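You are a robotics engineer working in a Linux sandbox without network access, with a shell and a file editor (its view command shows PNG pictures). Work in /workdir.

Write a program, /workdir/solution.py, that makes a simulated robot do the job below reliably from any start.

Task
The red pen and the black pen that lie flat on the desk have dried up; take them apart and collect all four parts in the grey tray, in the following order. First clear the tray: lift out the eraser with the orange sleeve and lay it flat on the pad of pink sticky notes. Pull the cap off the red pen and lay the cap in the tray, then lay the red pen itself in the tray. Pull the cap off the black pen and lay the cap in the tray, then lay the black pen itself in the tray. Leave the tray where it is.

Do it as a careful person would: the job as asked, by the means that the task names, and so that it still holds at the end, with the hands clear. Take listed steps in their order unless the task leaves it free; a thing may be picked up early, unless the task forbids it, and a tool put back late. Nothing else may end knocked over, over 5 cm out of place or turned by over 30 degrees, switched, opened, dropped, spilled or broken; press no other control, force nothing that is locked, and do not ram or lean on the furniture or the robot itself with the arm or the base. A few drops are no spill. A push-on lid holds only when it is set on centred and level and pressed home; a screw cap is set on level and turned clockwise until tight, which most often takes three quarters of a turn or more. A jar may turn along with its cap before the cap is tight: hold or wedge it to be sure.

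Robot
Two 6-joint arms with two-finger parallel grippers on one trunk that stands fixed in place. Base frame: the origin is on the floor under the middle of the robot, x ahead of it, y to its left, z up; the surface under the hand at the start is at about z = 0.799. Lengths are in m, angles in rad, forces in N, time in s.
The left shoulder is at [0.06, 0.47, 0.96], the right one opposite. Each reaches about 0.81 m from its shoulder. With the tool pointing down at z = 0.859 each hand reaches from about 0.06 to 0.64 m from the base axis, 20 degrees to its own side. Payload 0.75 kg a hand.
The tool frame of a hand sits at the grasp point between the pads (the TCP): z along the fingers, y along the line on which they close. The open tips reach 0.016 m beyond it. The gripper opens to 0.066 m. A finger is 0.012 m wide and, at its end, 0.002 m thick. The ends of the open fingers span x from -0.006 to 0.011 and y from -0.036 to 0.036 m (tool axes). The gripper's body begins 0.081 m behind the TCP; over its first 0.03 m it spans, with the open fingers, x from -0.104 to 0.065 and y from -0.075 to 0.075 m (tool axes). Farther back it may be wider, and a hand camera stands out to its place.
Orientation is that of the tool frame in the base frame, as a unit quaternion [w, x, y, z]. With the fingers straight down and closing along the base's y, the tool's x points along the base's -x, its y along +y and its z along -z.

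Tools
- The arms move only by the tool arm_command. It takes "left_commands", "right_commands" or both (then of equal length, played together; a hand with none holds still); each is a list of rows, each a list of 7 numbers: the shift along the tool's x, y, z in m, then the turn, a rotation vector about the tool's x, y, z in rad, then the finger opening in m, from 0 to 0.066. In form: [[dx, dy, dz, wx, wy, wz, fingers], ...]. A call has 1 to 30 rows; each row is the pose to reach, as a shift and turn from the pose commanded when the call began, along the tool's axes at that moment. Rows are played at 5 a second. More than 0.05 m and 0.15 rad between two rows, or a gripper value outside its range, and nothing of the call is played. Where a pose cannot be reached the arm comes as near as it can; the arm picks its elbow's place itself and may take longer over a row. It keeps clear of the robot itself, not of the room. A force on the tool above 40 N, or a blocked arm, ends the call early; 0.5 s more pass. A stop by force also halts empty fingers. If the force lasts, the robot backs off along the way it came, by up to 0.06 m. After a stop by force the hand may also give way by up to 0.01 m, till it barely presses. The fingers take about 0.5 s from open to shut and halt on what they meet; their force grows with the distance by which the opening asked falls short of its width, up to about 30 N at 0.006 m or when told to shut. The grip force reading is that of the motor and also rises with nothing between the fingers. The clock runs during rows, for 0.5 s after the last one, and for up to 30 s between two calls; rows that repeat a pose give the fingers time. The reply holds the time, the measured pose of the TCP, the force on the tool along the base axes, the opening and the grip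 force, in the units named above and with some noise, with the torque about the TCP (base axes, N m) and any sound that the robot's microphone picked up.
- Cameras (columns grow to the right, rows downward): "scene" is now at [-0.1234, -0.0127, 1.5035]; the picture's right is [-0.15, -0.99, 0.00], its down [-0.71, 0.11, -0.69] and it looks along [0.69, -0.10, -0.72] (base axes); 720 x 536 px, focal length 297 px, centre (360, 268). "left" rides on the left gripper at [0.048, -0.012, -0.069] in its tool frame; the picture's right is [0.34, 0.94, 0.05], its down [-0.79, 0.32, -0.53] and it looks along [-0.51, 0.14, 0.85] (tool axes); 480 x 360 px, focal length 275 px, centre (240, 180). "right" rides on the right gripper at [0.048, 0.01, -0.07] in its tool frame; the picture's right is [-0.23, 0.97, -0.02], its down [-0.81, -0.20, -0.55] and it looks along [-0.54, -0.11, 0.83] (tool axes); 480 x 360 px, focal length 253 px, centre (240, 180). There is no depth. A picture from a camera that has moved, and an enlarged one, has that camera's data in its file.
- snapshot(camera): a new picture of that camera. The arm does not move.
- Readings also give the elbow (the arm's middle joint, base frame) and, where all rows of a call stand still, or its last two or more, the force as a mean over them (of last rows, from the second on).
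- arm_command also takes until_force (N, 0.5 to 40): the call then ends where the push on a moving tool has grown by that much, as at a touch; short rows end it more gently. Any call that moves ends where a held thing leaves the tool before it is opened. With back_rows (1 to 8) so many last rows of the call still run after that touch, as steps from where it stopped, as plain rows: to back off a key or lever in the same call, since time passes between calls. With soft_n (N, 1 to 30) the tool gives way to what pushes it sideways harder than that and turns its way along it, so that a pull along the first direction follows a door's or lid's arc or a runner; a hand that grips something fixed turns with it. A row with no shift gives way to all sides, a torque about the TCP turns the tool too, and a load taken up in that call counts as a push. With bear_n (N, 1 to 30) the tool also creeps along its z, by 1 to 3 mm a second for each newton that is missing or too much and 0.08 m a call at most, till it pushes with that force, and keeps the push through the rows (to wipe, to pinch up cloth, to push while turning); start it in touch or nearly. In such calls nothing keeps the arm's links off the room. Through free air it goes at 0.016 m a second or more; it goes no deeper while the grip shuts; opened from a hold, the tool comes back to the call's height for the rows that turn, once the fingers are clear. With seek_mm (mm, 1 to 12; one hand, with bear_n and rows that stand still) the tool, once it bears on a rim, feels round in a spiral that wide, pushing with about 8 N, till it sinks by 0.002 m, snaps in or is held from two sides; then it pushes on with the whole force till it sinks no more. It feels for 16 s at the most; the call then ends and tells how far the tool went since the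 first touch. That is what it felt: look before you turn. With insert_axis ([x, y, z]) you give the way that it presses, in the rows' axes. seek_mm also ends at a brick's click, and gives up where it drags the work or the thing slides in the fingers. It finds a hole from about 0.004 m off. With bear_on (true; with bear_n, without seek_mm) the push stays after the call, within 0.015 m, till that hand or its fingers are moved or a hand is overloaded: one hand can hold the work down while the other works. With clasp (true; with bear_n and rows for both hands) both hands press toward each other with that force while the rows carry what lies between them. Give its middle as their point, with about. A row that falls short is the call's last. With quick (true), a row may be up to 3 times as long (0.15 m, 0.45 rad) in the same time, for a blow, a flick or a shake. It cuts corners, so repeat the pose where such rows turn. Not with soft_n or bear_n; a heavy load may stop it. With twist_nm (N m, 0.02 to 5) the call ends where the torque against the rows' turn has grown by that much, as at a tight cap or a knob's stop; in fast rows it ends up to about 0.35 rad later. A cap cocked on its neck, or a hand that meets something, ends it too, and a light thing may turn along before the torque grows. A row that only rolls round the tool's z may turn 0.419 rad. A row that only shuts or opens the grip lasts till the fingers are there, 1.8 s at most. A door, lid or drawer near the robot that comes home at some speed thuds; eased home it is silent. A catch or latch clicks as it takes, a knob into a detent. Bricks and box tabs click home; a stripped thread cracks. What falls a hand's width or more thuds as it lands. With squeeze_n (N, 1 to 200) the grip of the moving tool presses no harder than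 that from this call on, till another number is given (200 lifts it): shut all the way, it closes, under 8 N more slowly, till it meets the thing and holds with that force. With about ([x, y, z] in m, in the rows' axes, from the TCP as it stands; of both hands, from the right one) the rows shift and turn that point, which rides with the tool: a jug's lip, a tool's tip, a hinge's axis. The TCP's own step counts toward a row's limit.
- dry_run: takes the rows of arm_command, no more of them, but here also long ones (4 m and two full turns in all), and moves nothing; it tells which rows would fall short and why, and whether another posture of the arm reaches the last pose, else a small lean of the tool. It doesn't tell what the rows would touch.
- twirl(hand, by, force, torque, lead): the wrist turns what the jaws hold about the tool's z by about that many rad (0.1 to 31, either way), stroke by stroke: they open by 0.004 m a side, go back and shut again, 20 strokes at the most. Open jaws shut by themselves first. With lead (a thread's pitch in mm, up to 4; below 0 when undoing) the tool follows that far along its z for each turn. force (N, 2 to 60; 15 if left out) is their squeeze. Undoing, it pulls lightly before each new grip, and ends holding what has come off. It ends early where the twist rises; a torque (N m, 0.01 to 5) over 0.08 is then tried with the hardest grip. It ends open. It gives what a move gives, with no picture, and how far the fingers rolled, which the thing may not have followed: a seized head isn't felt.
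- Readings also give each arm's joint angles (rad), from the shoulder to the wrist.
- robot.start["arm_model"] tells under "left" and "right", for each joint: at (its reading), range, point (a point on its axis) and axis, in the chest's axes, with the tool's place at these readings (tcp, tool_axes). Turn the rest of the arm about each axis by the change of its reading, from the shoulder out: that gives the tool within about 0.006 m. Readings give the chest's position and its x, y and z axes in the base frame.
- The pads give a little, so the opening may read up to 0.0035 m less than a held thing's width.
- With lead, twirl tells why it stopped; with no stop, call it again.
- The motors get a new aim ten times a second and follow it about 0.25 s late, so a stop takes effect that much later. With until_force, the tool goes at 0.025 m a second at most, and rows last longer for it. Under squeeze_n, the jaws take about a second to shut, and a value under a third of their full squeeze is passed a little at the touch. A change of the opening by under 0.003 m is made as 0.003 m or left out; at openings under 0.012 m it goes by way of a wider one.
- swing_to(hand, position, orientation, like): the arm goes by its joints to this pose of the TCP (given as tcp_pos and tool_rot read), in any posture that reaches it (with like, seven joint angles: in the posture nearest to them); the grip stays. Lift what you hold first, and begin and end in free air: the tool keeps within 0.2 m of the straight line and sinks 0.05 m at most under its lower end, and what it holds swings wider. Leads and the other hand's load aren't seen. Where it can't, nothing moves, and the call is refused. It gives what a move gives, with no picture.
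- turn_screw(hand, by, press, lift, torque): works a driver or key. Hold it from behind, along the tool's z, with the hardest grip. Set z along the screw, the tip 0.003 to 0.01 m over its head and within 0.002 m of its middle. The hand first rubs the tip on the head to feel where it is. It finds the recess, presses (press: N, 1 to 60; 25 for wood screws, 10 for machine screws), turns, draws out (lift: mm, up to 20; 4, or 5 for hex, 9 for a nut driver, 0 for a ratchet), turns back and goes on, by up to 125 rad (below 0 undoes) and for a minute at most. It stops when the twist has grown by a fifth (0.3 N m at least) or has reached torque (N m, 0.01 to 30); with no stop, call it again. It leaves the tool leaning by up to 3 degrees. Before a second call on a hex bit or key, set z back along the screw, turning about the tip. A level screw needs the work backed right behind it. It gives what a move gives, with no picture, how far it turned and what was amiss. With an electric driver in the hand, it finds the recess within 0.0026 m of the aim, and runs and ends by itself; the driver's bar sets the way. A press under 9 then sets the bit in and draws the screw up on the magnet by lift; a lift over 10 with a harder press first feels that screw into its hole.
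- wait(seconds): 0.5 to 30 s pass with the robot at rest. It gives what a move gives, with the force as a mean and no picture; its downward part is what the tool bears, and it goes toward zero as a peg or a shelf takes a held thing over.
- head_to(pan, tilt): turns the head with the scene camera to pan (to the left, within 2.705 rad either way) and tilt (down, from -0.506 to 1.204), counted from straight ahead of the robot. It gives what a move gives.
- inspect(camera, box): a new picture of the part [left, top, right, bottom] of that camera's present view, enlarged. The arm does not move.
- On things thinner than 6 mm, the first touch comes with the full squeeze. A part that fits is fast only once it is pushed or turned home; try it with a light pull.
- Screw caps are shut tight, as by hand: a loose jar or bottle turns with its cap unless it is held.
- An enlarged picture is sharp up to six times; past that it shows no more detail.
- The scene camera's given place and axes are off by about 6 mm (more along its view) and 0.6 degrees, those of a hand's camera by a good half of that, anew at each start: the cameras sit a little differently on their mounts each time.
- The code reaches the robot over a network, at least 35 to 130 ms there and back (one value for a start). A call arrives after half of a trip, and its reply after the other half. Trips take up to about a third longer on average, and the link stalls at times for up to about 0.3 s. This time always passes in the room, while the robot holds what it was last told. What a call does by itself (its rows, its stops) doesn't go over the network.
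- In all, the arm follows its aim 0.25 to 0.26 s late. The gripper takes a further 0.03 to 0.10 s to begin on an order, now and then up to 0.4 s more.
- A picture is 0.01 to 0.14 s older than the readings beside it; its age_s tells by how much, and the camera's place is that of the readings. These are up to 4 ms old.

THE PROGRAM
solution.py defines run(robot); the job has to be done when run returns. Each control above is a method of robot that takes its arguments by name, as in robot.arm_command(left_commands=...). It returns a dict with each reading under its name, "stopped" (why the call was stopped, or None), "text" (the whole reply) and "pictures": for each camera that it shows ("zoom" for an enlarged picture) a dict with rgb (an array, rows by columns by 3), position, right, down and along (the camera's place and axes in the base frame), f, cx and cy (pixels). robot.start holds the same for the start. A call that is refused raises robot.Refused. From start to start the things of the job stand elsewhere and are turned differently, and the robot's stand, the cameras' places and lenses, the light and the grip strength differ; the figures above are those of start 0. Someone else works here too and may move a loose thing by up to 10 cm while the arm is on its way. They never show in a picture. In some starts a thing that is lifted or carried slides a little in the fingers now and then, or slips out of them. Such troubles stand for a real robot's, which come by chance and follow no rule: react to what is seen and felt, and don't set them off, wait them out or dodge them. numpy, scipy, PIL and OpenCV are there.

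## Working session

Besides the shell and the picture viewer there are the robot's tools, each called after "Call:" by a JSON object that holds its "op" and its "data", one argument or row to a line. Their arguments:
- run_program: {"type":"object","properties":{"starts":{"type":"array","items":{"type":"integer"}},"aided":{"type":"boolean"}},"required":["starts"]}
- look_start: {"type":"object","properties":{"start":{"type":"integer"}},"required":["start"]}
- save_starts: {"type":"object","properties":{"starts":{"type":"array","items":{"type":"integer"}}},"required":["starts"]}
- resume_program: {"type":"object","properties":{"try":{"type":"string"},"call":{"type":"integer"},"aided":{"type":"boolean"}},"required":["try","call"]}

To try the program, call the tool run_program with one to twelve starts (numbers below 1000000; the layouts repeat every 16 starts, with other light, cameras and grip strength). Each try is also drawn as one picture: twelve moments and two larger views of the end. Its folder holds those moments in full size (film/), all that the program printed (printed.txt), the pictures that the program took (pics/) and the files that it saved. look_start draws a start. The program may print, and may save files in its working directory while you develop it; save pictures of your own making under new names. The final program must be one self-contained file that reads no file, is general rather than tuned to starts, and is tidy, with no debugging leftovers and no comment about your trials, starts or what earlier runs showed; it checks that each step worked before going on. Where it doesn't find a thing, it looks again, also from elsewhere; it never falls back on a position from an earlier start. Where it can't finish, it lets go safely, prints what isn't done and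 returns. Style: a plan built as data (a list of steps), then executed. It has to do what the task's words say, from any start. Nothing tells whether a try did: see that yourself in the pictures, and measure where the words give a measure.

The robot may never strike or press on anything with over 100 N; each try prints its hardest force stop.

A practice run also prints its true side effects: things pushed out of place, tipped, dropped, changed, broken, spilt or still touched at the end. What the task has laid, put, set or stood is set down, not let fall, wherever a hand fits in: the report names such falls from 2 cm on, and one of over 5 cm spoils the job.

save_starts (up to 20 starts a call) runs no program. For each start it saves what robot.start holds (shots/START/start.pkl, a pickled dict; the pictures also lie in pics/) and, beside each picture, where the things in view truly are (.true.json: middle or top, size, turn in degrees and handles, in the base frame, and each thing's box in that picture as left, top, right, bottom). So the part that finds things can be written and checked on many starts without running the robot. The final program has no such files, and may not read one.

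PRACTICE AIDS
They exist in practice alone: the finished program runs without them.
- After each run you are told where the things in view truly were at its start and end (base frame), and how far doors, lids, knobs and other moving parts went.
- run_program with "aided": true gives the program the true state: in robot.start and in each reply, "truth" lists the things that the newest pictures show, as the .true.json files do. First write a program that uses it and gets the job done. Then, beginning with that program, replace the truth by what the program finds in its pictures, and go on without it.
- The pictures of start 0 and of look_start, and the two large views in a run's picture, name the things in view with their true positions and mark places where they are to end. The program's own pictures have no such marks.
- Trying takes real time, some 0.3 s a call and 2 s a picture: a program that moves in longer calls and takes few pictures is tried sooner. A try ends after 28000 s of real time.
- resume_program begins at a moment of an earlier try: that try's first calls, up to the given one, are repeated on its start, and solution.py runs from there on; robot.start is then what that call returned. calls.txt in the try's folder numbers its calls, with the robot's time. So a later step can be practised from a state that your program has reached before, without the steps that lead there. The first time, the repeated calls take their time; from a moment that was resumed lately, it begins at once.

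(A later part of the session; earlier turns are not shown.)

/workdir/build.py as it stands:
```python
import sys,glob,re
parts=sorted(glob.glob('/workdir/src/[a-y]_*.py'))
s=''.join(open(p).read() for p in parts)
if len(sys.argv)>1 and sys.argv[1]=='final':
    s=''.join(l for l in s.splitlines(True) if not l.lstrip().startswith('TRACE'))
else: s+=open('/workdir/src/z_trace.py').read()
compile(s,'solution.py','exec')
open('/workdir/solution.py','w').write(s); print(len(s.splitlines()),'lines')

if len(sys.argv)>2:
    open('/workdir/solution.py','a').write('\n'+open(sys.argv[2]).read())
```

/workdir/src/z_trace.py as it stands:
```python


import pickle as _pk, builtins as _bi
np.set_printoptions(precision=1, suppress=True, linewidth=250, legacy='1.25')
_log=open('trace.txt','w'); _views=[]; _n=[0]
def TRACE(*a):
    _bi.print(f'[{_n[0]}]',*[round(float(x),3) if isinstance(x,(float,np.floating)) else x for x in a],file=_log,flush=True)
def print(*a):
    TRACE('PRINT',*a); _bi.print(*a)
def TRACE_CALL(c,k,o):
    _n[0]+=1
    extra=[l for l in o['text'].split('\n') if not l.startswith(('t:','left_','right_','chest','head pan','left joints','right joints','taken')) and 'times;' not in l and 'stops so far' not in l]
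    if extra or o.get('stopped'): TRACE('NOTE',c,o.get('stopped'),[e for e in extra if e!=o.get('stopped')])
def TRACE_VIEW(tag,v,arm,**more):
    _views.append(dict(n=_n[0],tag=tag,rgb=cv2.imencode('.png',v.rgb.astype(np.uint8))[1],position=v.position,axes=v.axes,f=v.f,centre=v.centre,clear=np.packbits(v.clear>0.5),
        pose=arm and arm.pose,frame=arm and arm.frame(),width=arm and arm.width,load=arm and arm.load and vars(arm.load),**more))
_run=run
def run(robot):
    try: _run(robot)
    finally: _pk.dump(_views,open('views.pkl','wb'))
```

```bash
cd /workdir && cat src/b_see.py; cat dev/rep.py dev/t.sh dev/ed.py
```

```text
# ---------------------------------------------------------------- geometry

def turn(rotvec):
    return Rotation.from_rotvec(rotvec).as_matrix()


def rotvec_of(matrix):
    return Rotation.from_matrix(matrix).as_rotvec()


def wrap(angle, period=2 * np.pi):
    return (angle + period / 2) % period - period / 2


def direction(angle):
    return np.stack([np.cos(angle), np.sin(angle)], axis=-1)


def spin(xy, angle):
    """Turn plane points about the origin; points and angles broadcast."""
    x, y, c, s = xy[..., 0], xy[..., 1], np.cos(angle), np.sin(angle)
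    return np.stack([c * x - s * y, s * x + c * y], axis=-1)


def at_height(xy, z):
    xy = np.asarray(xy, float)
    return np.concatenate([xy, np.broadcast_to(z, xy.shape[:-1])[..., None]], axis=-1)


def combinations(*values):
    return np.array(list(itertools.product(*values)), float)


def ramp(value, zero, one):
    return np.clip((value - zero) / (one - zero), 0, 1)


def blur(image, sigma):
    return cv2.GaussianBlur(image, (0, 0), sigma)


# ---------------------------------------------------------------- things

@dataclass(frozen=True)
class Shape:
    """Usual size of a kind of thing, and the boxes of its colour by which it is known."""
    length: float
    width: float
    height: float
    boxes: tuple        # (from, to along the axis, width, low and high outline, ends that show)
    spread: float       # share by which the size may differ
    grips: tuple = ()   # places along the axis where it may be taken, the best first


SHAPES = {
    "tray": Shape(0.150, 0.100, 0.022, ((-0.075, 0.075, 0.100, 0.004, 0.022, (-1, 1)),), 0.07),
    "pad": Shape(0.076, 0.076, 0.010, ((-0.038, 0.038, 0.076, 0, 0.010, (-1, 1)),), 0.13),
    "eraser": Shape(0.062, 0.022, 0.012, ((-0.0275, 0.01, 0.0215, 0.0115, 0.0115, (-1, 1)),), 0.14,
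                    (-0.003, -0.009, 0.006)),
    "cap": Shape(0.046, 0.012, 0.012, ((-0.023, 0.023, 0.0115, 0.004, 0.008, (-1, 1)),), 0.06,
                 (0.0,)),
    "barrel": Shape(0.130, 0.008, 0.008, ((-0.065, -0.057, 0.007, 0.003, 0.005, (-1, 1)),
                                          (-0.032, 0.059, 0.005, 0.003, 0.005, (-1, 1))), 0.06,
                    (0.0, -0.015, 0.015)),
    "pen": Shape(0.140, 0.012, 0.012, ((-0.070, -0.062, 0.007, 0.003, 0.005, (-1,)),
                                       (-0.037, 0.020, 0.005, 0.004, 0.006, ()),
                                       (0.024, 0.070, 0.0115, 0.004, 0.008, (1,))), 0.06,
                 (0.005,)),
}
PEN_KINDS = {"pen", "cap", "barrel"}


@dataclass(frozen=True)
class Thing:
    """A thing as it lies: its middle, the direction of its long axis and what height it lies on."""
    name: str
    xy: np.ndarray
    yaw: float
    z: float
    scale: float = 1.0
    score: float = 0.0

    @property
    def kind(self):
        return kind_of(self.name)

    @property
    def shape(self):
        return SHAPES[self.kind]

    @property
    def half(self):
        return np.array([self.shape.length, self.shape.width]) * self.scale / 2

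    @property
    def top(self):
        return self.z + self.shape.height * self.scale

    @property
    def floor(self):
        """Height at which other things lie on or in it."""
        return self.z + TRAY_FLOOR if self.kind == "tray" else self.top

    def local(self, xy):
        return spin(xy - self.xy, -self.yaw)

    def distance(self, xy):
        """How far plane points lie outside its outline; below zero inside."""
        beyond = np.abs(self.local(xy)) - self.half
        return np.linalg.norm(np.maximum(beyond, 0), axis=-1) + np.minimum(beyond.max(axis=-1), 0)

    def axis(self, count=9):
        return self.xy + np.linspace(-1, 1, count)[:, None] * self.half[0] * direction(self.yaw)


def kind_of(name):
    return name.split()[-1]


def colour_of(name):
    return {"tray": "grey", "pad": "pink", "eraser": "orange"}.get(name, name.split()[0])


# ---------------------------------------------------------------- pictures

class View:
    """A picture with its pinhole camera."""

    def __init__(self, picture):
        self.rgb = np.asarray(picture["rgb"], np.float32)
        self.position = np.array(picture["position"], float)
        self.axes = turn(rotvec_of(np.column_stack([picture[k] for k in ("right", "down", "along")])))
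        self.f = picture["f"]
        self.centre = np.array([picture["cx"], picture["cy"]]) - 0.5
        self.clear = np.ones(self.rgb.shape[:2], np.float32)    # zero where fingers are in the way

    def project(self, points):
        seen = (points - self.position) @ self.axes
        return self.centre + self.f * seen[..., :2] / np.maximum(seen[..., 2:], 1e-3)

    def on_plane(self, pixels, z):
        rays = at_height((pixels - self.centre) / self.f, 1.0) @ self.axes.T
        return self.position[:2] + rays[:, :2] * (z - self.position[2]) / np.minimum(rays[:, 2:], -1e-3)

    def sample(self, image, points):
        """Values of an image of this view at a table of points in space; zero outside of it."""
        pixels = self.project(points).clip(-9999, 9999).astype(np.float32)
        parts = [pixels[i:i + 20000] for i in range(0, len(pixels), 20000)]
        return np.concatenate([cv2.remap(image, part, None, cv2.INTER_LINEAR) for part in parts])

    @cached_property
    def brightness(self):
        return np.log(self.rgb[..., 0] + self.rgb[..., 1] + 20)

    @cached_property
    def wood(self):
        """One on bare desk, zero elsewhere."""
        r, g, b = cv2.split(blur(self.rgb, 1.2) + 1)
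        mask = ((b < 0.6 * g) & (g > 0.48 * r) & (g < 1.05 * r)).astype(np.uint8)
        mask = cv2.morphologyEx(mask, cv2.MORPH_CLOSE, np.ones((5, 5), np.uint8))
        mask = cv2.morphologyEx(mask, cv2.MORPH_OPEN, np.ones((9, 9), np.uint8))
        return cv2.erode(mask, np.ones((7, 7), np.uint8)) * self.clear

    @cached_property
    def colours(self):
        """How much each pixel looks like each colour, judged against the desk in the same light."""
        rgb = blur(self.rgb, 0.8)
        bare = rgb[self.wood > 0]
        desk = np.median(bare if len(bare) > 500 else rgb.reshape(-1, 3), axis=0) + 1
        gain = np.float32([1 / desk[0], 0.7 / desk[1], 0.7 / desk[1]])
        r, g, b = cv2.split(rgb * gain + 0.04)
        green, blue = g / r, b / g
        desk_blue = float(desk[2] * gain[2] + 0.04) / 0.74
        pale = ramp(blue, desk_blue + 0.15, desk_blue + 0.35)
        return {
            "red": ramp(green, 0.66, 0.48) * pale,
            "black": ramp(green, 0.75, 0.88) * ramp(g, 0.75, 0.5),
            "orange": ramp(green, 0.66, 0.56) * ramp(blue, 0.7, 0.55) * ramp(r, 0.6, 0.9),
            "grey": ramp(green, 0.8, 0.9) * pale * ramp(g, 0.35, 0.5),
            "pink": ramp(green, 0.88, 0.82) * ramp(green, 0.45, 0.55) * pale * ramp(b, 0.25, 0.45),
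        }

    def colour_map(self, name, known):
        """The map of a thing's colour, with the pens and their parts among the known things left out."""
        colour = self.colours[colour_of(name)].copy()
        for thing in known:
            if {thing.kind, kind_of(name)} <= PEN_KINDS:
                corners = thing.xy + spin(combinations((-1, 1), (-1, 1)) * thing.half, thing.yaw)
                pixels = self.project(at_height(corners, (thing.z + thing.top) / 2))
                cv2.fillConvexPoly(colour, cv2.convexHull(pixels.clip(-5000, 5000).round().astype(np.int32)), 0)
        return colour


def outline(shape):
    """Points on the edges of a shape's boxes: x, y, outward normal, low, high, which edge."""
    rows = []
    for index, (first, last, width, low, high, ends) in enumerate(shape.boxes):
        for side in (-1, 1):
            count = int(np.clip((last - first) / 0.005, 2, 10))
            rows += [(x, side * width / 2, 0, side, low, high, index)
                     for x in np.linspace(first, last, 2 * count + 1)[1::2]]
        for end in ends:
            rows += [(last if end > 0 else first, y, end, 0, low, high, index)
                     for y in np.linspace(-0.3, 0.3, 4 if width < 0.03 else 8) * width]
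    return np.array(rows)


def edge_contrast(view, colour, shape, poses, z, depths):
    """For poses (x, y, yaw, scale): colour inside less colour outside at each outline point,
    and whether the view shows that point."""
    edges = outline(shape)
    yaw = poses[:, 2:3]
    xy = poses[:, None, :2] + spin(edges[:, :2] * poses[:, None, 3:], yaw)
    normal = spin(edges[:, 2:4], yaw)
    far_side = np.sum(normal * (xy - view.position[:2]), axis=-1) > 0
    height = z + np.where(far_side, edges[:, 5], edges[:, 4])
    contrast = 0
    for depth in depths:
        contrast += view.sample(colour, at_height(xy - depth * normal, height))
        contrast -= view.sample(colour, at_height(xy + depth * normal, height))
    shown = view.sample(view.clear, at_height(xy + max(depths) * normal, height)) > 0.99
    return contrast / len(depths) * shown, shown


def find(view, name, z, allowed, known):
    """The best match for a thing lying at height z, with its middle where allowed(xy) holds."""
    shape, colour = SHAPES[kind_of(name)], view.colour_map(name, known)
    step = float(np.clip(shape.width / 8, 0.002, 0.008))
    rows, columns = np.nonzero(colour * view.clear > 0.6)
    cells = view.on_plane(np.column_stack([columns, rows]), z + shape.height / 2)
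    if not len(cells) or not allowed(cells).any():
        return None
    cells = np.unique(np.round(cells[allowed(cells)] / step), axis=0)
    if not shape.grips:     # the middle of the tray or the pad may be covered
        cells = np.unique((cells[:, None] + combinations((-2, 0, 2), (-2, 0, 2))).reshape(-1, 2), axis=0)
    cells = cells * step

    def rate(poses, depths):
        return edge_contrast(view, colour, shape, poses, z, depths)[0].mean(axis=1)

    # Cells amid a patch of the colour that is much larger than the thing are no candidates.
    ring = cells[:, None] + direction(np.arange(12) * np.pi / 6) * (1.1 * shape.width + 0.005)
    crowding = view.sample(colour, at_height(ring, z)).mean(axis=1)
    cells = cells[np.argsort(crowding)[:900]]
    yaws = np.arange(0, 2 * np.pi, 2.5 * step / shape.length)
    scores = np.array([rate(np.column_stack([cells, np.tile([yaw, 1.0], (len(cells), 1))]), [1.2 * step])
                       for yaw in yaws])
    moves = combinations(*[(0, -1, 1)] * 4) * [1, 1, 2 / shape.length, 2 / shape.length]
    best = None
    for _ in range(4):
        turned, cell = np.unravel_index(scores.argmax(), scores.shape)
        pose = np.array([*cells[cell], yaws[turned], 1.0])
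        scores[np.ix_(np.abs(wrap(yaws - pose[2])) < 0.5,
                      np.linalg.norm(cells - pose[:2], axis=1) < 5 * step)] = -1
        for size in np.geomspace(0.7 * step, 0.0002, 14):
            poses = pose + moves * size
            poses[:, 3] = poses[:, 3].clip(1 - shape.spread, 1 + shape.spread)
            pose = poses[rate(poses, np.array([0.5, 1, 1.5, 2.2]) * max(size, 0.001)).argmax()]
        score = float(rate(pose[None], [0.002])[0])
        if allowed(pose[None, :2])[0] and (best is None or score > best.score):
            best = Thing(name, pose[:2], float(wrap(pose[2])), z, float(pose[3]), score)
    return bare_end_first(view, best) if best and name == "eraser" else best


def has_gone(view, thing, known):
    """Whether a view shows the place of a thing, and the thing is not there."""
    play = np.clip(thing.shape.width / 4, 0.0035, 0.005)
    poses = combinations(*[np.linspace(-play, play, 5)] * 2, [0], [0]) + [*thing.xy, thing.yaw, thing.scale]
    contrast, shown = edge_contrast(view, view.colour_map(thing.name, known), thing.shape, poses, thing.z, [play])
    TRACE("still there?", thing.name, contrast.mean(axis=1).max() / max(shown.mean(), 0.01), shown.mean())
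    TRACE_VIEW("check", view, None, thing=vars(thing))
    return shown.mean() > 0.2 and contrast.mean(axis=1).max() < 0.15 * shown.mean()


def bare_end_first(view, eraser):
    """The sleeve fits either way round; the white rubber that sticks out of it decides."""
    first, last = eraser.shape.boxes[0][:2]
    other_way = replace(eraser, xy=eraser.xy + (first + last) * eraser.scale * direction(eraser.yaw),
                        yaw=wrap(eraser.yaw + np.pi))

    def whiteness(guess):
        spots = np.array([combinations(np.linspace(0.018, 0.027, 5), (-y, y)) for y in (0.008, 0.014)])
        inside, beside = view.sample(blur(view.rgb[..., 1], 1.0),
                                     at_height(guess.xy + spin(spots * guess.scale, guess.yaw), guess.top))
        return np.mean(inside - beside)

    return max((eraser, other_way), key=whiteness)


def mount_error(pictures, opening):
    """Shift of a hand camera from its given place, in tool axes, told by where it sees the
    open fingertips. The pictures are (view, tcp, tool axes) before different backgrounds."""
    cell = 0.0002
    xs, ys = np.arange(-0.03, 0.025, cell), np.arange(-0.062, 0.062, cell)
    plane = at_height(np.stack(np.meshgrid(xs, ys, indexing="ij"), axis=-1), TIP[2])
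    image = np.max([view.sample(view.brightness, tcp + plane @ axes.T) for view, tcp, axes in pictures], axis=0)
    view, tcp, axes = pictures[0]
    camera = (view.position - tcp) @ axes
    corners = []
    for side in (-1, 1):
        slant = (opening / 2 - side * camera[1]) / (camera[0] + 0.008)
        rim = np.array([(-0.018, 0.008 * slant), (-0.01, 0), (0, 0), (-0.0028, 0.008)]) * [1, side]
        tips = combinations(*[np.arange(-0.011, 0.011, cell)] * 2) + [TIP[0], side * opening / 2]
        contrast = np.zeros(len(tips))
        for a, b in zip(rim, rim[1:]):
            outward = spin((b - a) / np.linalg.norm(b - a), -side * np.pi / 2)
            for share, sign in itertools.product(np.linspace(0.1, 0.9, 6), (-1, 1)):
                points = tips + a + share * (b - a) + sign * 0.0004 * outward
                contrast += sign * map_coordinates(image, ((points - [xs[0], ys[0]]) / cell).T, order=1)
        corners.append(tips[contrast.argmax()])
    stretch = opening / (corners[1][1] - corners[0][1])
    error = TIP - (at_height(np.mean(corners, axis=0), TIP[2]) - camera) * stretch - camera
    return error if np.linalg.norm(error) < 0.012 else np.zeros(3)


def grain(brightness, mask, size):
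    """Pattern of a top view at one size of detail, freed from shading."""
    def local_mean(image, sigma):
        return blur(image * mask, sigma) / (blur(mask, sigma) + 1e-4)
    detail = local_mean(brightness, size) - local_mean(brightness, 3 * size)
    return detail / np.sqrt(local_mean(detail ** 2, 6 * size) + 0.008 ** 2) * mask


class DeskMap:
    """Top view of the desk's grain, in cells of a millimetre."""
    CORNER = np.array([0.1, -0.7])
    CELL = 0.001
    DETAIL = (5, 5, 2.5, 1.3)

    def __init__(self, view, z):
        self.z = z
        cells = np.stack(np.meshgrid(np.arange(950), np.arange(1400), indexing="ij"), axis=-1)
        self.points = at_height(self.CORNER + cells * self.CELL, z).astype(np.float32)
        self.bare = (view.sample(view.wood, self.points) > 0.99).astype(np.float32)
        brightness = view.sample(view.brightness, self.points)
        self.grain = {size: grain(brightness, self.bare, size) for size in set(self.DETAIL)}

    def bare_share(self, xy, reach):
        low, high = (np.maximum((xy + sign * reach - self.CORNER) / self.CELL, 0).astype(int) for sign in (-1, 1))
        return self.bare[low[0]:high[0], low[1]:high[1]].mean()

    def patch(self, view, size, count):
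        """Rays of a view that meet bare desk, in the camera's axes, and the grain they see."""
        middle = (view.position[:2] + 0.15 * view.axes[:2, 2] - self.CORNER) / self.CELL
        window = tuple(slice(max(int(m) - 300, 0), int(m) + 300) for m in middle)
        points = self.points[window]
        rays = points - view.position
        footprint = np.sum(rays ** 2, axis=-1) / (view.position[2] - self.z) / view.f
        mask = (view.sample(view.wood, points) > 0.99) * (footprint < 0.0016 * max(size, 2)) * self.bare[window]
        usable = mask > 0
        if usable.sum() < 1500:
            return None
        pattern = grain(view.sample(blur(view.brightness, 1.0), points), mask, size)
        weight = np.cumsum(1 / footprint[usable])
        chosen = np.searchsorted(weight, np.linspace(0, weight[-1], count, endpoint=False))
        return rays[usable][chosen] @ view.axes, pattern[usable][chosen]

    def align(self, view, pivot, degrees):
        """Move a view until its grain meets the map's. Gives the turn about the pivot and the
        shift that this took, or None, with the view as it was, where nothing fits."""
        position, axes = view.position, view.axes

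        def placed(change):
            rotation = turn(change[:3])
            return pivot + rotation @ (position - pivot) + change[3:], rotation @ axes

        def expected(change):
            origin, rotation = placed(change)
            world = rays @ rotation.T
            hits = origin[:2] + world[:, :2] * (self.z - origin[2]) / np.minimum(world[:, 2:], -1e-4)
            return map_coordinates(self.grain[size], ((hits - self.CORNER) / self.CELL).T, order=1)

        def likeness(change):
            other = expected(change)
            return seen @ other / np.sqrt((seen @ seen) * (other @ other) + 1e-6)

        def slopes(change):
            return np.column_stack([(expected(change + step) - expected(change - step)) / (2 * step.sum())
                                    for step in np.diag(unit / 5)])

        def refined(change):
            return least_squares(lambda c: expected(c) - seen, change, slopes, x_scale=unit,
                                 loss="soft_l1", f_scale=0.7, max_nfev=20).x

        unit = np.array([0.01] * 3 + [0.002] * 3)
        guesses = combinations(*[np.radians(np.arange(-degrees, degrees + 1, 2))] * 3, [0], [0], [0])
        for size in self.DETAIL:
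            patch = self.patch(view, size, 1500 if len(guesses) > 1 else 5000)
            if patch is None:
                break
            rays, seen = patch
            change = max(map(refined, sorted(guesses, key=likeness)[-5:]), key=likeness)
            if np.linalg.norm(change[:3]) > 0.22 or np.linalg.norm(change[3:]) > 0.045:
                break
            view.position, view.axes = placed(change)
            guesses = [change]
        else:
            TRACE("align", round(likeness(change), 2), np.degrees(change[:3]), change[3:] * 1000)
            if likeness(change) > 0.4:
                return turn(change[:3]), change[3:]
        TRACE("align failed")
        view.position, view.axes = position, axes
        return None


import sys,re,glob,numpy as np
for d in sorted(sum([glob.glob('/workdir/runs/'+a+'*') for a in sys.argv[1:]],[])):
    L=open(d+'/trace.txt').read().splitlines(); print('==',d.split('/')[-1]); last=None; pulls=[]; downs=[]; al=[]; grips=[]
    for i,l in enumerate(L):
        n=l.split(']')[0][1:]
        if 'spot tray (' in l:
            v=np.array([float(x) for x in re.findall(r'-?[\d.]+',l.split('array')[1])])
            if v[-1]>0.6:
                if last is not None and np.linalg.norm(v[:2]-last)>2.5: print('  tray moved',n,(v[:2]-last).round())
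                last=v[:2]
        elif 'PRINT' in l or 'HIDDEN' in l or 'align failed' in l or ('NOTE' in l and 'pop' not in l): print('  ',l.replace('(the readings are from after the stop); the commanded pose is now the measured one','')[:150])
        elif 'pop' in l:
            p=[x for x in L[max(i-2,0):i] if '] pull ' in x]
            pulls.append(re.findall(r'\[[^\]]*\]',p[-1])[-1]+' slid '+p[-1].split()[2] if p else '-')
        elif 'set down' in l: downs.append(round(float(re.search(r'set down [a-z ]+ (-?[\d.]+)',l)[1])))
        elif '] align ' in l: al.append(float(l.split()[2]))
        elif 'grasped' in l: grips.append(l.split(') ')[1].split()[1])
    print('   grip',grips[:1],'pulls',pulls,'downs',downs,'align min',min(al) if al else None)
t () 
{ 
    awk -F'[][]' -v a=$2 -v b=$3 '$2>=a && $2<=b' runs/$1/trace.txt | grep -v "spot\|overhang" | cut -c1-175;
    echo
}
def sub(p,a,b,c=1):
    s=open(p).read(); assert a in s,(p,a); open(p,'w').write(s.replace(a,b,c))
def between(p,a,b,new):
    s=open(p).read(); i=s.index(a); j=s.index(b,i) if b else len(s); open(p,'w').write(s[:i]+new+s[j:])
A,B,C,D,E,Z=['/workdir/src/'+n+'.py' for n in 'a_head b_see c_arm d_plan e_job z_trace'.split()]
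```

```bash
cd /workdir && python3 build.py
```

```text
1350 lines
```

Call:
{"op": "run_program", "data": {
  "starts": [3,9,10,11,12,13,14,15]
}}

```text
start 3: the program ran to its end; ended at 344 s after 325 calls; force stops 0; side effects: none; picture: runs/016_start3/film.png
truly, at the start (base frame, m): eraser middle [0.586, 0.0, 0.811], turned -11.0 degrees; pink sticky notes middle [0.489, 0.169, 0.807], turned -178.0 degrees; red pen middle [0.446, -0.061, 0.807], turned 2.0 degrees; grey stamp tray middle [0.586, 0.0, 0.812], turned -11.0 degrees; grey stamp tray top [0.586, 0.0, 0.805], turned -11.0 degrees; black pen middle [0.377, -0.046, 0.807], turned -11.0 degrees; black pen cap middle [0.367, -0.097, 0.808], turned -11.0 degrees; red pen cap middle [0.449, -0.113, 0.808], turned 2.0 degrees
truly, at the end (base frame, m): eraser middle [0.495, 0.17, 0.817], turned 39.0 degrees; pink sticky notes middle [0.489, 0.169, 0.807], turned -178.0 degrees; red pen middle [0.596, 0.002, 0.809], turned 9.0 degrees; grey stamp tray middle [0.585, 0.0, 0.812], turned -11.0 degrees; grey stamp tray top [0.585, 0.0, 0.805], turned -11.0 degrees; black pen middle [0.574, 0.002, 0.809], turned 8.0 degrees; violet ink pad lid middle [0.475, -0.528, 0.813], turned to -0.0 degrees (shut 0.0, open 178.0); violet ink pad middle [0.476, -0.529, 0.806], turned -55.0 degrees; yellow slip middle [0.544, 0.589, 0.802], its own corners [[0.497, 0.666, 0.804], [0.486, 0.519, 0.802], [0.59, 0.511, 0.805], [0.602, 0.658, 0.802]], 100% lying open; blank white sheet middle [0.567, 0.358, 0.802], its own corners [[0.488, 0.46, 0.804], [0.497, 0.25, 0.805], [0.645, 0.257, 0.802], [0.636, 0.466, 0.802]], 100% lying open; cream stamp middle [0.618, -0.469, 0.82],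 turned 117.0 degrees; cream stamp cap middle [0.618, -0.469, 0.807], turned 117.0 degrees; stamped sheet middle [0.578, -0.315, 0.802], its own corners [[0.483, -0.206, 0.804], [0.473, -0.419, 0.802], [0.677, -0.426, 0.805], [0.683, -0.212, 0.802]], 100% lying open; teal stamp middle [0.621, -0.609, 0.82], turned 32.0 degrees; teal stamp cap middle [0.621, -0.609, 0.807], turned 32.0 degrees
truly, parts that move: violet ink pad lid turns from 0 (shut) to 178 (open) degrees: -0 at the start, -0 to -0 on the way, -0 at the end; red ink pad lid turns from 0 (shut) to 178 (open) degrees: -0 at the start, -0 to -0 on the way, -0 at the end
Done: the eraser lies on the pad and the four parts lie in the tray.

start 9: the program ran to its end; ended at 346 s after 323 calls; force stops 0; side effects: none; picture: runs/016_start9/film.png
truly, at the start (base frame, m): eraser middle [0.631, -0.096, 0.808], turned 3.0 degrees; pink sticky notes middle [0.518, -0.006, 0.804], turned 95.0 degrees; red pen middle [0.495, -0.163, 0.804], turned 8.0 degrees; grey stamp tray middle [0.631, -0.096, 0.809], turned 3.0 degrees; grey stamp tray top [0.631, -0.096, 0.802], turned 3.0 degrees; black pen middle [0.44, -0.156, 0.804], turned 22.0 degrees; black pen cap middle [0.46, -0.204, 0.805], turned 22.0 degrees; red pen cap middle [0.503, -0.214, 0.805], turned 8.0 degrees; blank white sheet middle [0.592, 0.264, 0.799], its own corners [[0.505, 0.358, 0.801], [0.532, 0.15, 0.802], [0.679, 0.169, 0.798], [0.652, 0.378, 0.798]], 100% lying open; stamped sheet middle [0.662, -0.406, 0.799], its own corners [[0.558, -0.306, 0.801], [0.566, -0.518, 0.798], [0.77, -0.508, 0.802], [0.757, -0.294, 0.798]], 100% lying open; red ink pad lid middle [0.729, 0.206, 0.81], turned to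 -0.0 degrees (shut 0.0, open 178.0)
truly, at the end (base frame, m): eraser middle [0.522, -0.005, 0.815], turned 50.0 degrees; pink sticky notes middle [0.518, -0.006, 0.804], turned 95.0 degrees; red pen middle [0.637, -0.099, 0.806], turned -15.0 degrees; grey stamp tray middle [0.625, -0.095, 0.809], turned 3.0 degrees; grey stamp tray top [0.625, -0.095, 0.802], turned 3.0 degrees; black pen middle [0.619, -0.097, 0.806], turned -15.0 degrees; yellow slip middle [0.549, 0.491, 0.799], its own corners [[0.496, 0.565, 0.801], [0.497, 0.417, 0.798], [0.602, 0.418, 0.802], [0.601, 0.566, 0.798]], 100% lying open; violet ink pad lid middle [0.573, -0.612, 0.81], turned to -0.0 degrees (shut 0.0, open 178.0); violet ink pad middle [0.573, -0.613, 0.803], turned -77.0 degrees; blank white sheet middle [0.592, 0.264, 0.799], its own corners [[0.505, 0.358, 0.801], [0.532, 0.15, 0.802], [0.679, 0.169, 0.798], [0.652, 0.378, 0.798]], 100% lying open; stamped sheet middle [0.662, -0.406, 0.799], its own corners [[0.558, -0.306, 0.801], [0.566, -0.518, 0.798], [0.77, -0.508, 0.802], [0.757, -0.294, 0.798]], 100% lying open
truly, parts that move: red ink pad lid turns from 0 (shut) to 178 (open) degrees: -0 at the start, -0 to -0 on the way, -0 at the end; violet ink pad lid turns from 0 (shut) to 178 (open) degrees: -0 at the start, -0 to -0 on the way, -0 at the end
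Done: the eraser lies on the pad and the four parts lie in the tray.

start 10: the program ran to its end; ended at 341 s after 287 calls; force stops 0; side effects: none; picture: runs/016_start10/film.png
truly, at the start (base frame, m): eraser middle [0.598, -0.031, 0.815], turned -6.0 degrees; pink sticky notes middle [0.304, 0.12, 0.81], turned -57.0 degrees; red pen middle [0.434, -0.093, 0.811], turned -2.0 degrees; grey stamp tray middle [0.598, -0.031, 0.816], turned -6.0 degrees; grey stamp tray top [0.598, -0.031, 0.809], turned -6.0 degrees; black pen middle [0.366, -0.102, 0.811], turned 7.0 degrees; black pen cap middle [0.374, -0.154, 0.812], turned 7.0 degrees; red pen cap middle [0.433, -0.145, 0.812], turned -2.0 degrees; blank white sheet middle [0.581, 0.31, 0.806], its own corners [[0.504, 0.413, 0.808], [0.51, 0.203, 0.809], [0.658, 0.207, 0.805], [0.652, 0.417, 0.805]], 100% lying open; stamped sheet middle [0.581, -0.364, 0.806], its own corners [[0.488, -0.253, 0.808], [0.474, -0.465, 0.805], [0.678, -0.477, 0.809], [0.687, -0.262, 0.805]], 100% lying open
truly, at the end (base frame, m): eraser middle [0.309, 0.124, 0.821], turned 12.0 degrees; pink sticky notes middle [0.304, 0.12, 0.81], turned -57.0 degrees; red pen middle [0.602, -0.027, 0.813], turned -26.0 degrees; grey stamp tray middle [0.593, -0.027, 0.816], turned -6.0 degrees; grey stamp tray top [0.593, -0.027, 0.809], turned -6.0 degrees; black pen middle [0.576, -0.024, 0.813], turned -25.0 degrees; violet ink pad lid middle [0.536, -0.596, 0.817], turned to -0.0 degrees (shut 0.0, open 178.0); yellow slip middle [0.562, 0.54, 0.806], its own corners [[0.517, 0.619, 0.808], [0.503, 0.472, 0.805], [0.607, 0.462, 0.809], [0.621, 0.609, 0.805]], 100% lying open; violet ink pad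 middle [0.537, -0.596, 0.81], turned -61.0 degrees; stamped sheet middle [0.581, -0.364, 0.806], its own corners [[0.488, -0.253, 0.808], [0.474, -0.465, 0.805], [0.678, -0.477, 0.809], [0.687, -0.262, 0.805]], 100% lying open; blank white sheet middle [0.581, 0.31, 0.806], its own corners [[0.504, 0.413, 0.808], [0.51, 0.203, 0.809], [0.658, 0.207, 0.805], [0.652, 0.417, 0.805]], 100% lying open; cream stamp middle [0.62, -0.561, 0.824], turned 59.0 degrees; cream stamp cap middle [0.62, -0.561, 0.81], turned 59.0 degrees
truly, parts that move: violet ink pad lid turns from 0 (shut) to 178 (open) degrees: -0 at the start, -0 to -0 on the way, -0 at the end; red ink pad lid turns from 0 (shut) to 178 (open) degrees: -0 at the start, -0 to -0 on the way, -0 at the end
Trying to lay the black barrel in the tray: the black barrel is no longer where it was
Done: the eraser lies on the pad and the four parts lie in the tray.

start 11: the program ran to its end; ended at 324 s after 299 calls; force stops 0; side effects: none; picture: runs/016_start11/film.png
truly, at the start (base frame, m): eraser middle [0.568, 0.003, 0.805], turned 17.0 degrees; pink sticky notes middle [0.425, 0.15, 0.8], turned -180.0 degrees; red pen middle [0.443, -0.079, 0.8], turned 5.0 degrees; grey stamp tray middle [0.568, 0.003, 0.806], turned 17.0 degrees; grey stamp tray top [0.568, 0.003, 0.799], turned 17.0 degrees; black pen middle [0.373, -0.063, 0.8], turned -13.0 degrees; black pen cap middle [0.362, -0.114, 0.802], turned -13.0 degrees; red pen cap middle [0.448, -0.131, 0.802], turned 5.0 degrees; blank white sheet middle [0.551, 0.35, 0.795], its own corners [[0.469, 0.448, 0.798], [0.486, 0.239, 0.799], [0.633, 0.251, 0.795], [0.616, 0.46, 0.795]], 100% lying open
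truly, at the end (base frame, m): eraser middle [0.424, 0.153, 0.811], turned 47.0 degrees; pink sticky notes middle [0.424, 0.151, 0.8], turned -180.0 degrees; red pen middle [0.572, -0.008, 0.803], turned 35.0 degrees; grey stamp tray middle [0.564, -0.009, 0.806], turned 15.0 degrees; grey stamp tray top [0.564, -0.009, 0.799], turned 15.0 degrees; black pen middle [0.559, -0.01, 0.803], turned 33.0 degrees; violet ink pad lid middle [0.537, -0.494, 0.807], turned to -0.0 degrees (shut 0.0, open 178.0); violet ink pad middle [0.538, -0.495, 0.8], turned -42.0 degrees; yellow slip middle [0.519, 0.579, 0.795], its own corners [[0.469, 0.655, 0.798], [0.464, 0.507, 0.795], [0.568, 0.503, 0.799], [0.574, 0.651, 0.795]], 100% lying open; blank white sheet middle [0.551, 0.35, 0.795], its own corners [[0.469, 0.448, 0.798], [0.486, 0.239, 0.799], [0.633, 0.251, 0.795], [0.616, 0.46, 0.795]], 100% lying open; stamped sheet middle [0.589, -0.323, 0.795], its own corners [[0.49, -0.218, 0.797], [0.488, -0.43, 0.795], [0.693, -0.43, 0.799], [0.69, -0.215, 0.795]], 100% lying open; teal stamp middle [0.638, -0.54, 0.814], turned 116.0 degrees; cream stamp middle [0.667, -0.483, 0.814], turned 85.0 degrees
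truly, parts that move: violet ink pad lid turns from 0 (shut) to 178 (open) degrees: -0 at the start, -0 to -0 on the way, -0 at the end; red ink pad lid turns from 0 (shut) to 178 (open) degrees: -0 at the start, -0 to -0 on the way, -0 at the end
Trying to lay the red cap in the tray: something is in the way under the red cap
Done: the eraser lies on the pad and the four parts lie in the tray.

start 12: the program ran to its end; ended at 425 s after 374 calls; force stops 0; side effects: none; picture: runs/016_start12/film.png
truly, at the start (base frame, m): eraser middle [0.654, 0.086, 0.815], turned -2.0 degrees; pink sticky notes middle [0.428, 0.181, 0.81], turned -74.0 degrees; red pen middle [0.536, 0.006, 0.811], turned 3.0 degrees; grey stamp tray middle [0.654, 0.086, 0.816], turned -2.0 degrees; grey stamp tray top [0.654, 0.086, 0.809], turned -2.0 degrees; black pen middle [0.47, 0.002, 0.811], turned 6.0 degrees; black pen cap middle [0.476, -0.05, 0.812], turned 6.0 degrees; blank white sheet middle [0.606, 0.438, 0.806], its own corners [[0.515, 0.529, 0.808], [0.55, 0.322, 0.809], [0.696, 0.347, 0.806], [0.661, 0.554, 0.806]], 100% lying open; red pen cap middle [0.539, -0.046, 0.812], turned 3.0 degrees; red ink pad lid middle [0.759, 0.406, 0.817], turned to -0.0 degrees (shut 0.0, open 178.0); red ink pad middle [0.76, 0.405, 0.81], turned -42.0 degrees
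truly, at the end (base frame, m): eraser middle [0.435, 0.179, 0.82], turned -6.0 degrees; pink sticky notes middle [0.428, 0.181, 0.81], turned -74.0 degrees; red pen middle [0.657, 0.087, 0.813], turned 16.0 degrees; grey stamp tray middle [0.644, 0.083, 0.816], turned -2.0 degrees; grey stamp tray top [0.644, 0.083, 0.809], turned -2.0 degrees; black pen middle [0.63, 0.085, 0.813], turned 21.0 degrees; blank white sheet middle [0.606, 0.438, 0.806], its own corners [[0.515, 0.529, 0.808], [0.55, 0.322, 0.809], [0.696, 0.347, 0.806], [0.661, 0.554, 0.806]], 100% lying open; yellow slip middle [0.555, 0.664, 0.806], its own corners [[0.499, 0.735, 0.808], [0.505, 0.587, 0.806], [0.61, 0.592, 0.809], [0.604, 0.74, 0.806]], 100% lying open
truly, parts that move: red ink pad lid turns from 0 (shut) to 178 (open) degrees: -0 at the start, -0 to -0 on the way, -0 at the end; violet ink pad lid turns from 0 (shut) to 178 (open) degrees: -0 at the start, -0 to -0 on the way, -0 at the end
Trying to lay the eraser on the pad: the eraser is no longer where it was
Done: the eraser lies on the pad and the four parts lie in the tray.

start 13: the program ran to its end; ended at 366 s after 340 calls; force stops 0; side effects: none; picture: runs/016_start13/film.png
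truly, at the start (base frame, m): eraser middle [0.592, -0.062, 0.802], turned -2.0 degrees; pink sticky notes middle [0.346, 0.123, 0.798], turned 169.0 degrees; red pen middle [0.463, -0.113, 0.798], turned -16.0 degrees; grey stamp tray middle [0.592, -0.062, 0.804], turned -2.0 degrees; grey stamp tray top [0.592, -0.062, 0.797], turned -2.0 degrees; black pen middle [0.389, -0.095, 0.798], turned -13.0 degrees; black pen cap middle [0.378, -0.146, 0.799], turned -13.0 degrees; red pen cap middle [0.45, -0.163, 0.799], turned -16.0 degrees; stamped sheet middle [0.574, -0.38, 0.793], its own corners [[0.486, -0.265, 0.795], [0.463, -0.477, 0.793], [0.666, -0.497, 0.796], [0.685, -0.283, 0.793]], 100% lying open; blank white sheet middle [0.603, 0.293, 0.793], its own corners [[0.531, 0.399, 0.796], [0.527, 0.19, 0.797], [0.675, 0.187, 0.793], [0.679, 0.397, 0.793]], 100% lying open; violet ink pad lid middle [0.487, -0.556, 0.805], turned to -0.0 degrees (shut 0.0, open 178.0); violet ink pad middle [0.488, -0.557, 0.798], turned -96.0 degrees
truly, at the end (base frame, m): eraser middle [0.348, 0.125, 0.809], turned 33.0 degrees; pink sticky notes middle [0.346, 0.123, 0.798], turned 169.0 degrees; red pen middle [0.601, -0.051, 0.801], turned -20.0 degrees; grey stamp tray middle [0.588, -0.052, 0.804], turned -2.0 degrees; grey stamp tray top [0.588, -0.052, 0.797], turned -2.0 degrees; black pen middle [0.577, -0.051, 0.801], turned -21.0 degrees; violet ink pad lid middle [0.487, -0.556, 0.805], turned to -0.0 degrees (shut 0.0, open 178.0); violet ink pad middle [0.488, -0.557, 0.798], turned -96.0 degrees; stamped sheet middle [0.574, -0.38, 0.793], its own corners [[0.486, -0.265, 0.795], [0.463, -0.477, 0.793], [0.666, -0.497, 0.796], [0.685, -0.283,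 0.793]], 100% lying open; cream stamp middle [0.593, -0.553, 0.812], turned 50.0 degrees; yellow slip middle [0.594, 0.524, 0.793], its own corners [[0.552, 0.605, 0.796], [0.532, 0.458, 0.793], [0.636, 0.444, 0.796], [0.656, 0.591, 0.793]], 100% lying open; teal stamp middle [0.595, -0.605, 0.812], turned 62.0 degrees; teal stamp cap middle [0.595, -0.605, 0.798], turned 62.0 degrees; blank white sheet middle [0.603, 0.293, 0.793], its own corners [[0.531, 0.399, 0.796], [0.527, 0.19, 0.797], [0.675, 0.187, 0.793], [0.679, 0.397, 0.793]], 100% lying open
truly, parts that move: violet ink pad lid turns from 0 (shut) to 178 (open) degrees: -0 at the start, -0 to -0 on the way, -0 at the end; red ink pad lid turns from 0 (shut) to 178 (open) degrees: -0 at the start, -0 to -0 on the way, -0 at the end
Trying to pull the cap off the black pen: the cap did not come off
Done: the eraser lies on the pad and the four parts lie in the tray.

start 14: the program ran to its end; ended at 454 s after 394 calls; force stops 0; side effects: none; picture: runs/016_start14/film.png
truly, at the start (base frame, m): eraser middle [0.675, 0.131, 0.807], turned 24.0 degrees; pink sticky notes middle [0.629, 0.298, 0.803], turned -105.0 degrees; red pen middle [0.527, 0.055, 0.803], turned 3.0 degrees; grey stamp tray middle [0.675, 0.131, 0.808], turned 24.0 degrees; grey stamp tray top [0.675, 0.131, 0.801], turned 24.0 degrees; black pen middle [0.477, 0.043, 0.803], turned -4.0 degrees; black pen cap middle [0.474, -0.009, 0.804], turned -4.0 degrees; red pen cap middle [0.53, 0.003, 0.804], turned 3.0 degrees; blank white sheet middle [0.626, 0.483, 0.798], its own corners [[0.538, 0.577, 0.8], [0.568, 0.369, 0.801], [0.714, 0.39, 0.798], [0.685, 0.598, 0.798]], 100% lying open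; stamped sheet middle [0.703, -0.186, 0.798], its own corners [[0.598, -0.087, 0.8], [0.608, -0.299, 0.798], [0.813, -0.287, 0.801], [0.797, -0.072, 0.798]], 100% lying open
truly, at the end (base frame, m): eraser middle [0.635, 0.299, 0.813], turned 24.0 degrees; pink sticky notes middle [0.629, 0.298, 0.803], turned -105.0 degrees; red pen middle [0.678, 0.137, 0.805], turned 44.0 degrees; grey stamp tray middle [0.673, 0.128, 0.808], turned 23.0 degrees; grey stamp tray top [0.673, 0.128, 0.801], turned 23.0 degrees; black pen middle [0.658, 0.127, 0.805], turned 43.0 degrees; blank white sheet middle [0.626, 0.483, 0.798], its own corners [[0.538, 0.577, 0.8], [0.568, 0.369, 0.801], [0.714, 0.39, 0.798], [0.685, 0.598, 0.798]], 100% lying open; violet ink pad lid middle [0.639, -0.405, 0.809], turned to -0.0 degrees (shut 0.0, open 178.0); violet ink pad middle [0.639, -0.406, 0.802], turned -123.0 degrees; yellow slip middle [0.581, 0.71, 0.798], its own corners [[0.527, 0.783, 0.8], [0.53, 0.635, 0.798], [0.635, 0.638, 0.801], [0.632, 0.785, 0.798]], 100% lying open
truly, parts that move: violet ink pad lid turns from 0 (shut) to 178 (open) degrees: -0 at the start, -0 to -0 on the way, -0 at the end; red ink pad lid turns from 0 (shut) to 178 (open) degrees: -0 at the start, -0 to -0 on the way, -0 at the end
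Done: the eraser lies on the pad and the four parts lie in the tray.

start 15: the program ran to its end; ended at 427 s after 370 calls; force stops 0; side effects: none; picture: runs/016_start15/film.png
truly, at the start (base frame, m): eraser middle [0.661, -0.108, 0.815], turned -10.0 degrees; pink sticky notes middle [0.388, 0.113, 0.81], turned -68.0 degrees; red pen middle [0.525, -0.179, 0.81], turned -4.0 degrees; grey stamp tray middle [0.661, -0.108, 0.816], turned -10.0 degrees; grey stamp tray top [0.661, -0.108, 0.809], turned -10.0 degrees; black pen middle [0.456, -0.212, 0.81], turned 9.0 degrees; black pen cap middle [0.465, -0.264, 0.812], turned 9.0 degrees; red pen cap middle [0.522, -0.231, 0.812], turned -4.0 degrees; blank white sheet middle [0.598, 0.236, 0.805], its own corners [[0.507, 0.328, 0.808], [0.542, 0.121, 0.809], [0.688, 0.145, 0.805], [0.653, 0.352, 0.805]], 100% lying open; stamped sheet middle [0.693, -0.43, 0.805], its own corners [[0.585, -0.334, 0.807], [0.601, -0.546, 0.805], [0.805, -0.528, 0.809], [0.784, -0.315, 0.805]], 100% lying open
truly, at the end (base frame, m): eraser middle [0.394, 0.112, 0.822], turned 27.0 degrees; pink sticky notes middle [0.389, 0.113, 0.81], turned -67.0 degrees; red pen middle [0.668, -0.108, 0.813], turned -29.0 degrees; grey stamp tray middle [0.657, -0.104, 0.816], turned -10.0 degrees; grey stamp tray top [0.657, -0.104, 0.809], turned -10.0 degrees; black pen middle [0.651, -0.099, 0.813], turned -33.0 degrees; yellow slip middle [0.546, 0.462, 0.805], its own corners [[0.49, 0.533, 0.808], [0.497, 0.386, 0.805], [0.602, 0.391, 0.809], [0.595, 0.538, 0.805]], 100% lying open; blank white sheet middle [0.598, 0.236, 0.805], its own corners [[0.507, 0.328, 0.808], [0.542, 0.121, 0.809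], [0.688, 0.145, 0.805], [0.653, 0.352, 0.805]], 100% lying open
truly, parts that move: red ink pad lid turns from 0 (shut) to 178 (open) degrees: -0 at the start, -0 to -0 on the way, -0 at the end; violet ink pad lid turns from 0 (shut) to 178 (open) degrees: -0 at the start, -0 to -0 on the way, -0 at the end
Trying to lay the eraser on the pad: the eraser is no longer where it was
Done: the eraser lies on the pad and the four parts lie in the tray.
```

```bash
cd /workdir && python3 dev/rep.py 016; ls runs/016_start3 runs/016_start3/film; cat dev/vw.py; cat dev/mont.py
```

```text
== 016_start10
   [12] align failed
  tray moved 240 [-4.  4.]
   [245] PRINT Trying to lay the black barrel in the tray: the black barrel is no longer where it was
   [287] PRINT Done: the eraser lies on the pad and the four parts lie in the tray.
   grip ['28.8'] pulls ['[11.6, 20.1, -7.4] slid -0.528', '[9.2, 21.4, -7.1] slid -0.026'] downs [2, -2, -2, 5, 0] align min 0.6
== 016_start11
   [34] align failed
  tray moved 65 [ 3. -9.]
   [134] PRINT Trying to lay the red cap in the tray: something is in the way under the red cap
  tray moved 262 [-7. -3.]
   [299] PRINT Done: the eraser lies on the pad and the four parts lie in the tray.
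   grip ['33.0'] pulls ['[9.8, 26.4, -6.9] slid 0.502', '[11.0, 25.3, -8.1] slid 0.472'] downs [1, 17, 4, 2, 2, -1] align min 0.22
== 016_start12
   [32] align failed
   [35] PRINT Trying to lay the eraser on the pad: the eraser is no longer where it was
  tray moved 226 [-4. -1.]
  tray moved 337 [-5. -2.]
   [374] PRINT Done: the eraser lies on the pad and the four parts lie in the tray.
   grip ['32.8'] pulls ['[23.8, -28.3, -6.2] slid 0.075', '[17.1, -27.6, -6.4] slid 0.007'] downs [1, 2, 0, -2, 0, 3, 0] align min 0.29
== 016_start13
  tray moved 59 [0. 8.]
   [225] PRINT Trying to pull the cap off the black pen: the cap did not come off
  tray moved 304 [-4.  2.]
   [340] PRINT Done: the eraser lies on the pad and the four parts lie in the tray.
   grip ['22.1'] pulls ['[9.1, 20.0, -8.2] slid 0.379', '[10.1, 26.0, -9.0] slid 0.316'] downs [0, -1, 0, 3, -1] align min 0.52
== 016_start14
   [31] align failed
  tray moved 357 [-3. -3.]
   [394] PRINT Done: the eraser lies on the pad and the four parts lie in the tray.
   grip ['28.2'] pulls ['[12.9, -25.6, -7.7] slid -0.458', '[13.5, -24.8, -6.6] slid -1.014'] downs [4, 0, 1, 0, 2, -1, 3, -5] align min 0.61
== 016_start15
   [38] PRINT Trying to lay the eraser on the pad: the eraser is no longer where it was
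   [50] align failed
  tray moved 333 [-3.  2.]
   [365] NOTE arm_command None ['right hand out of reach, approached as far as the arm can: row 1 (row 1: the arm is stretched; short by 0.01 m and 0.017
   [370] PRINT Done: the eraser lies on the pad and the four parts lie in the tray.
   grip ['32.5'] pulls ['[13.4, 28.2, -9.1] slid 0.85', '[13.6, -23.2, -7.3] slid -0.009'] downs [5, 0, 1, 0, 1, 0, 4] align min 0.55
== 016_start3
   [325] PRINT Done: the eraser lies on the pad and the four parts lie in the tray.
   grip ['28.6'] pulls ['[12.6, 19.9, -9.2] slid 0.174', '[10.7, 29.6, -8.9] slid 0.085'] downs [3, 1, 0, -2, 1, 0] align min 0.71
== 016_start9
  tray moved 322 [-3.  0.]
   [323] PRINT Done: the eraser lies on the pad and the four parts lie in the tray.
   grip ['26.7'] pulls ['[11.6, -23.4, -5.8] slid -0.002', '[-13.2, 14.5, -6.0] slid -0.083'] downs [-1, 1, 0, -2, 0, -1] align min 0.75
runs/016_start3:
calls.txt
film
film.png
pics
printed.txt
solution.py
trace.txt
views.pkl

runs/016_start3/film:
00_0s.png
01_21s.png
02_42s.png
03_64s.png
04_82s.png
05_106s.png
06_127s.png
07_166s.png
08_198s.png
09_249s.png
10_292s.png
11_344s.png
import sys,pickle,cv2,numpy as np,glob
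def load(run):
    p=glob.glob(f'/workdir/runs/{run}')[0] if not run.startswith('/') else run
    return pickle.load(open(p+'/views.pkl','rb'))
def img(v): return cv2.imdecode(v['rgb'],1)
def sheet(vs,out,cols=3,w=480,labels=None):
    ims=[]
    for i,v in enumerate(vs):
        im=v if isinstance(v,np.ndarray) else img(v)
        im=cv2.resize(im,(w,int(w*0.75)),interpolation=cv2.INTER_AREA)
        t=labels[i] if labels else ('' if isinstance(v,np.ndarray) else f"{v['n']} {v['tag']}")
        cv2.putText(im,t,(4,16),0,0.55,(255,255,255),1,cv2.LINE_AA); ims.append(im)
    while len(ims)%cols: ims.append(ims[0]*0)
    cv2.imwrite(out,np.vstack([np.hstack(ims[i:i+cols]) for i in range(0,len(ims),cols)])[...,::-1])
if __name__=='__main__':
    vs=load(sys.argv[1])
    if len(sys.argv)==2: print([(v['n'],v['tag']) for v in vs])
    else:
        cols,w=int(sys.argv[2]),int(sys.argv[3]); sel=sys.argv[4:]
        sheet([v for v in vs if str(v['n']) in sel or v['tag'] in sel],'/workdir/pics/v.png',cols,w)
import sys
from PIL import Image
def mont(files,out,cols=2,scale=1.0):
    ims=[Image.open(f).convert('RGB') if isinstance(f,str) else Image.fromarray(f) for f in files]
    ims=[i.resize((int(i.width*scale),int(i.height*scale)),Image.LANCZOS) for i in ims]
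    w=max(i.width for i in ims);h=max(i.height for i in ims)
    W=Image.new('RGB',(w*cols,h*((len(ims)+cols-1)//cols)))
    for k,i in enumerate(ims): W.paste(i,((k%cols)*w,(k//cols)*h))
    W.save(out)
if __name__=='__main__':
    mont(sys.argv[4:],sys.argv[1],int(sys.argv[2]),float(sys.argv[3]))
```

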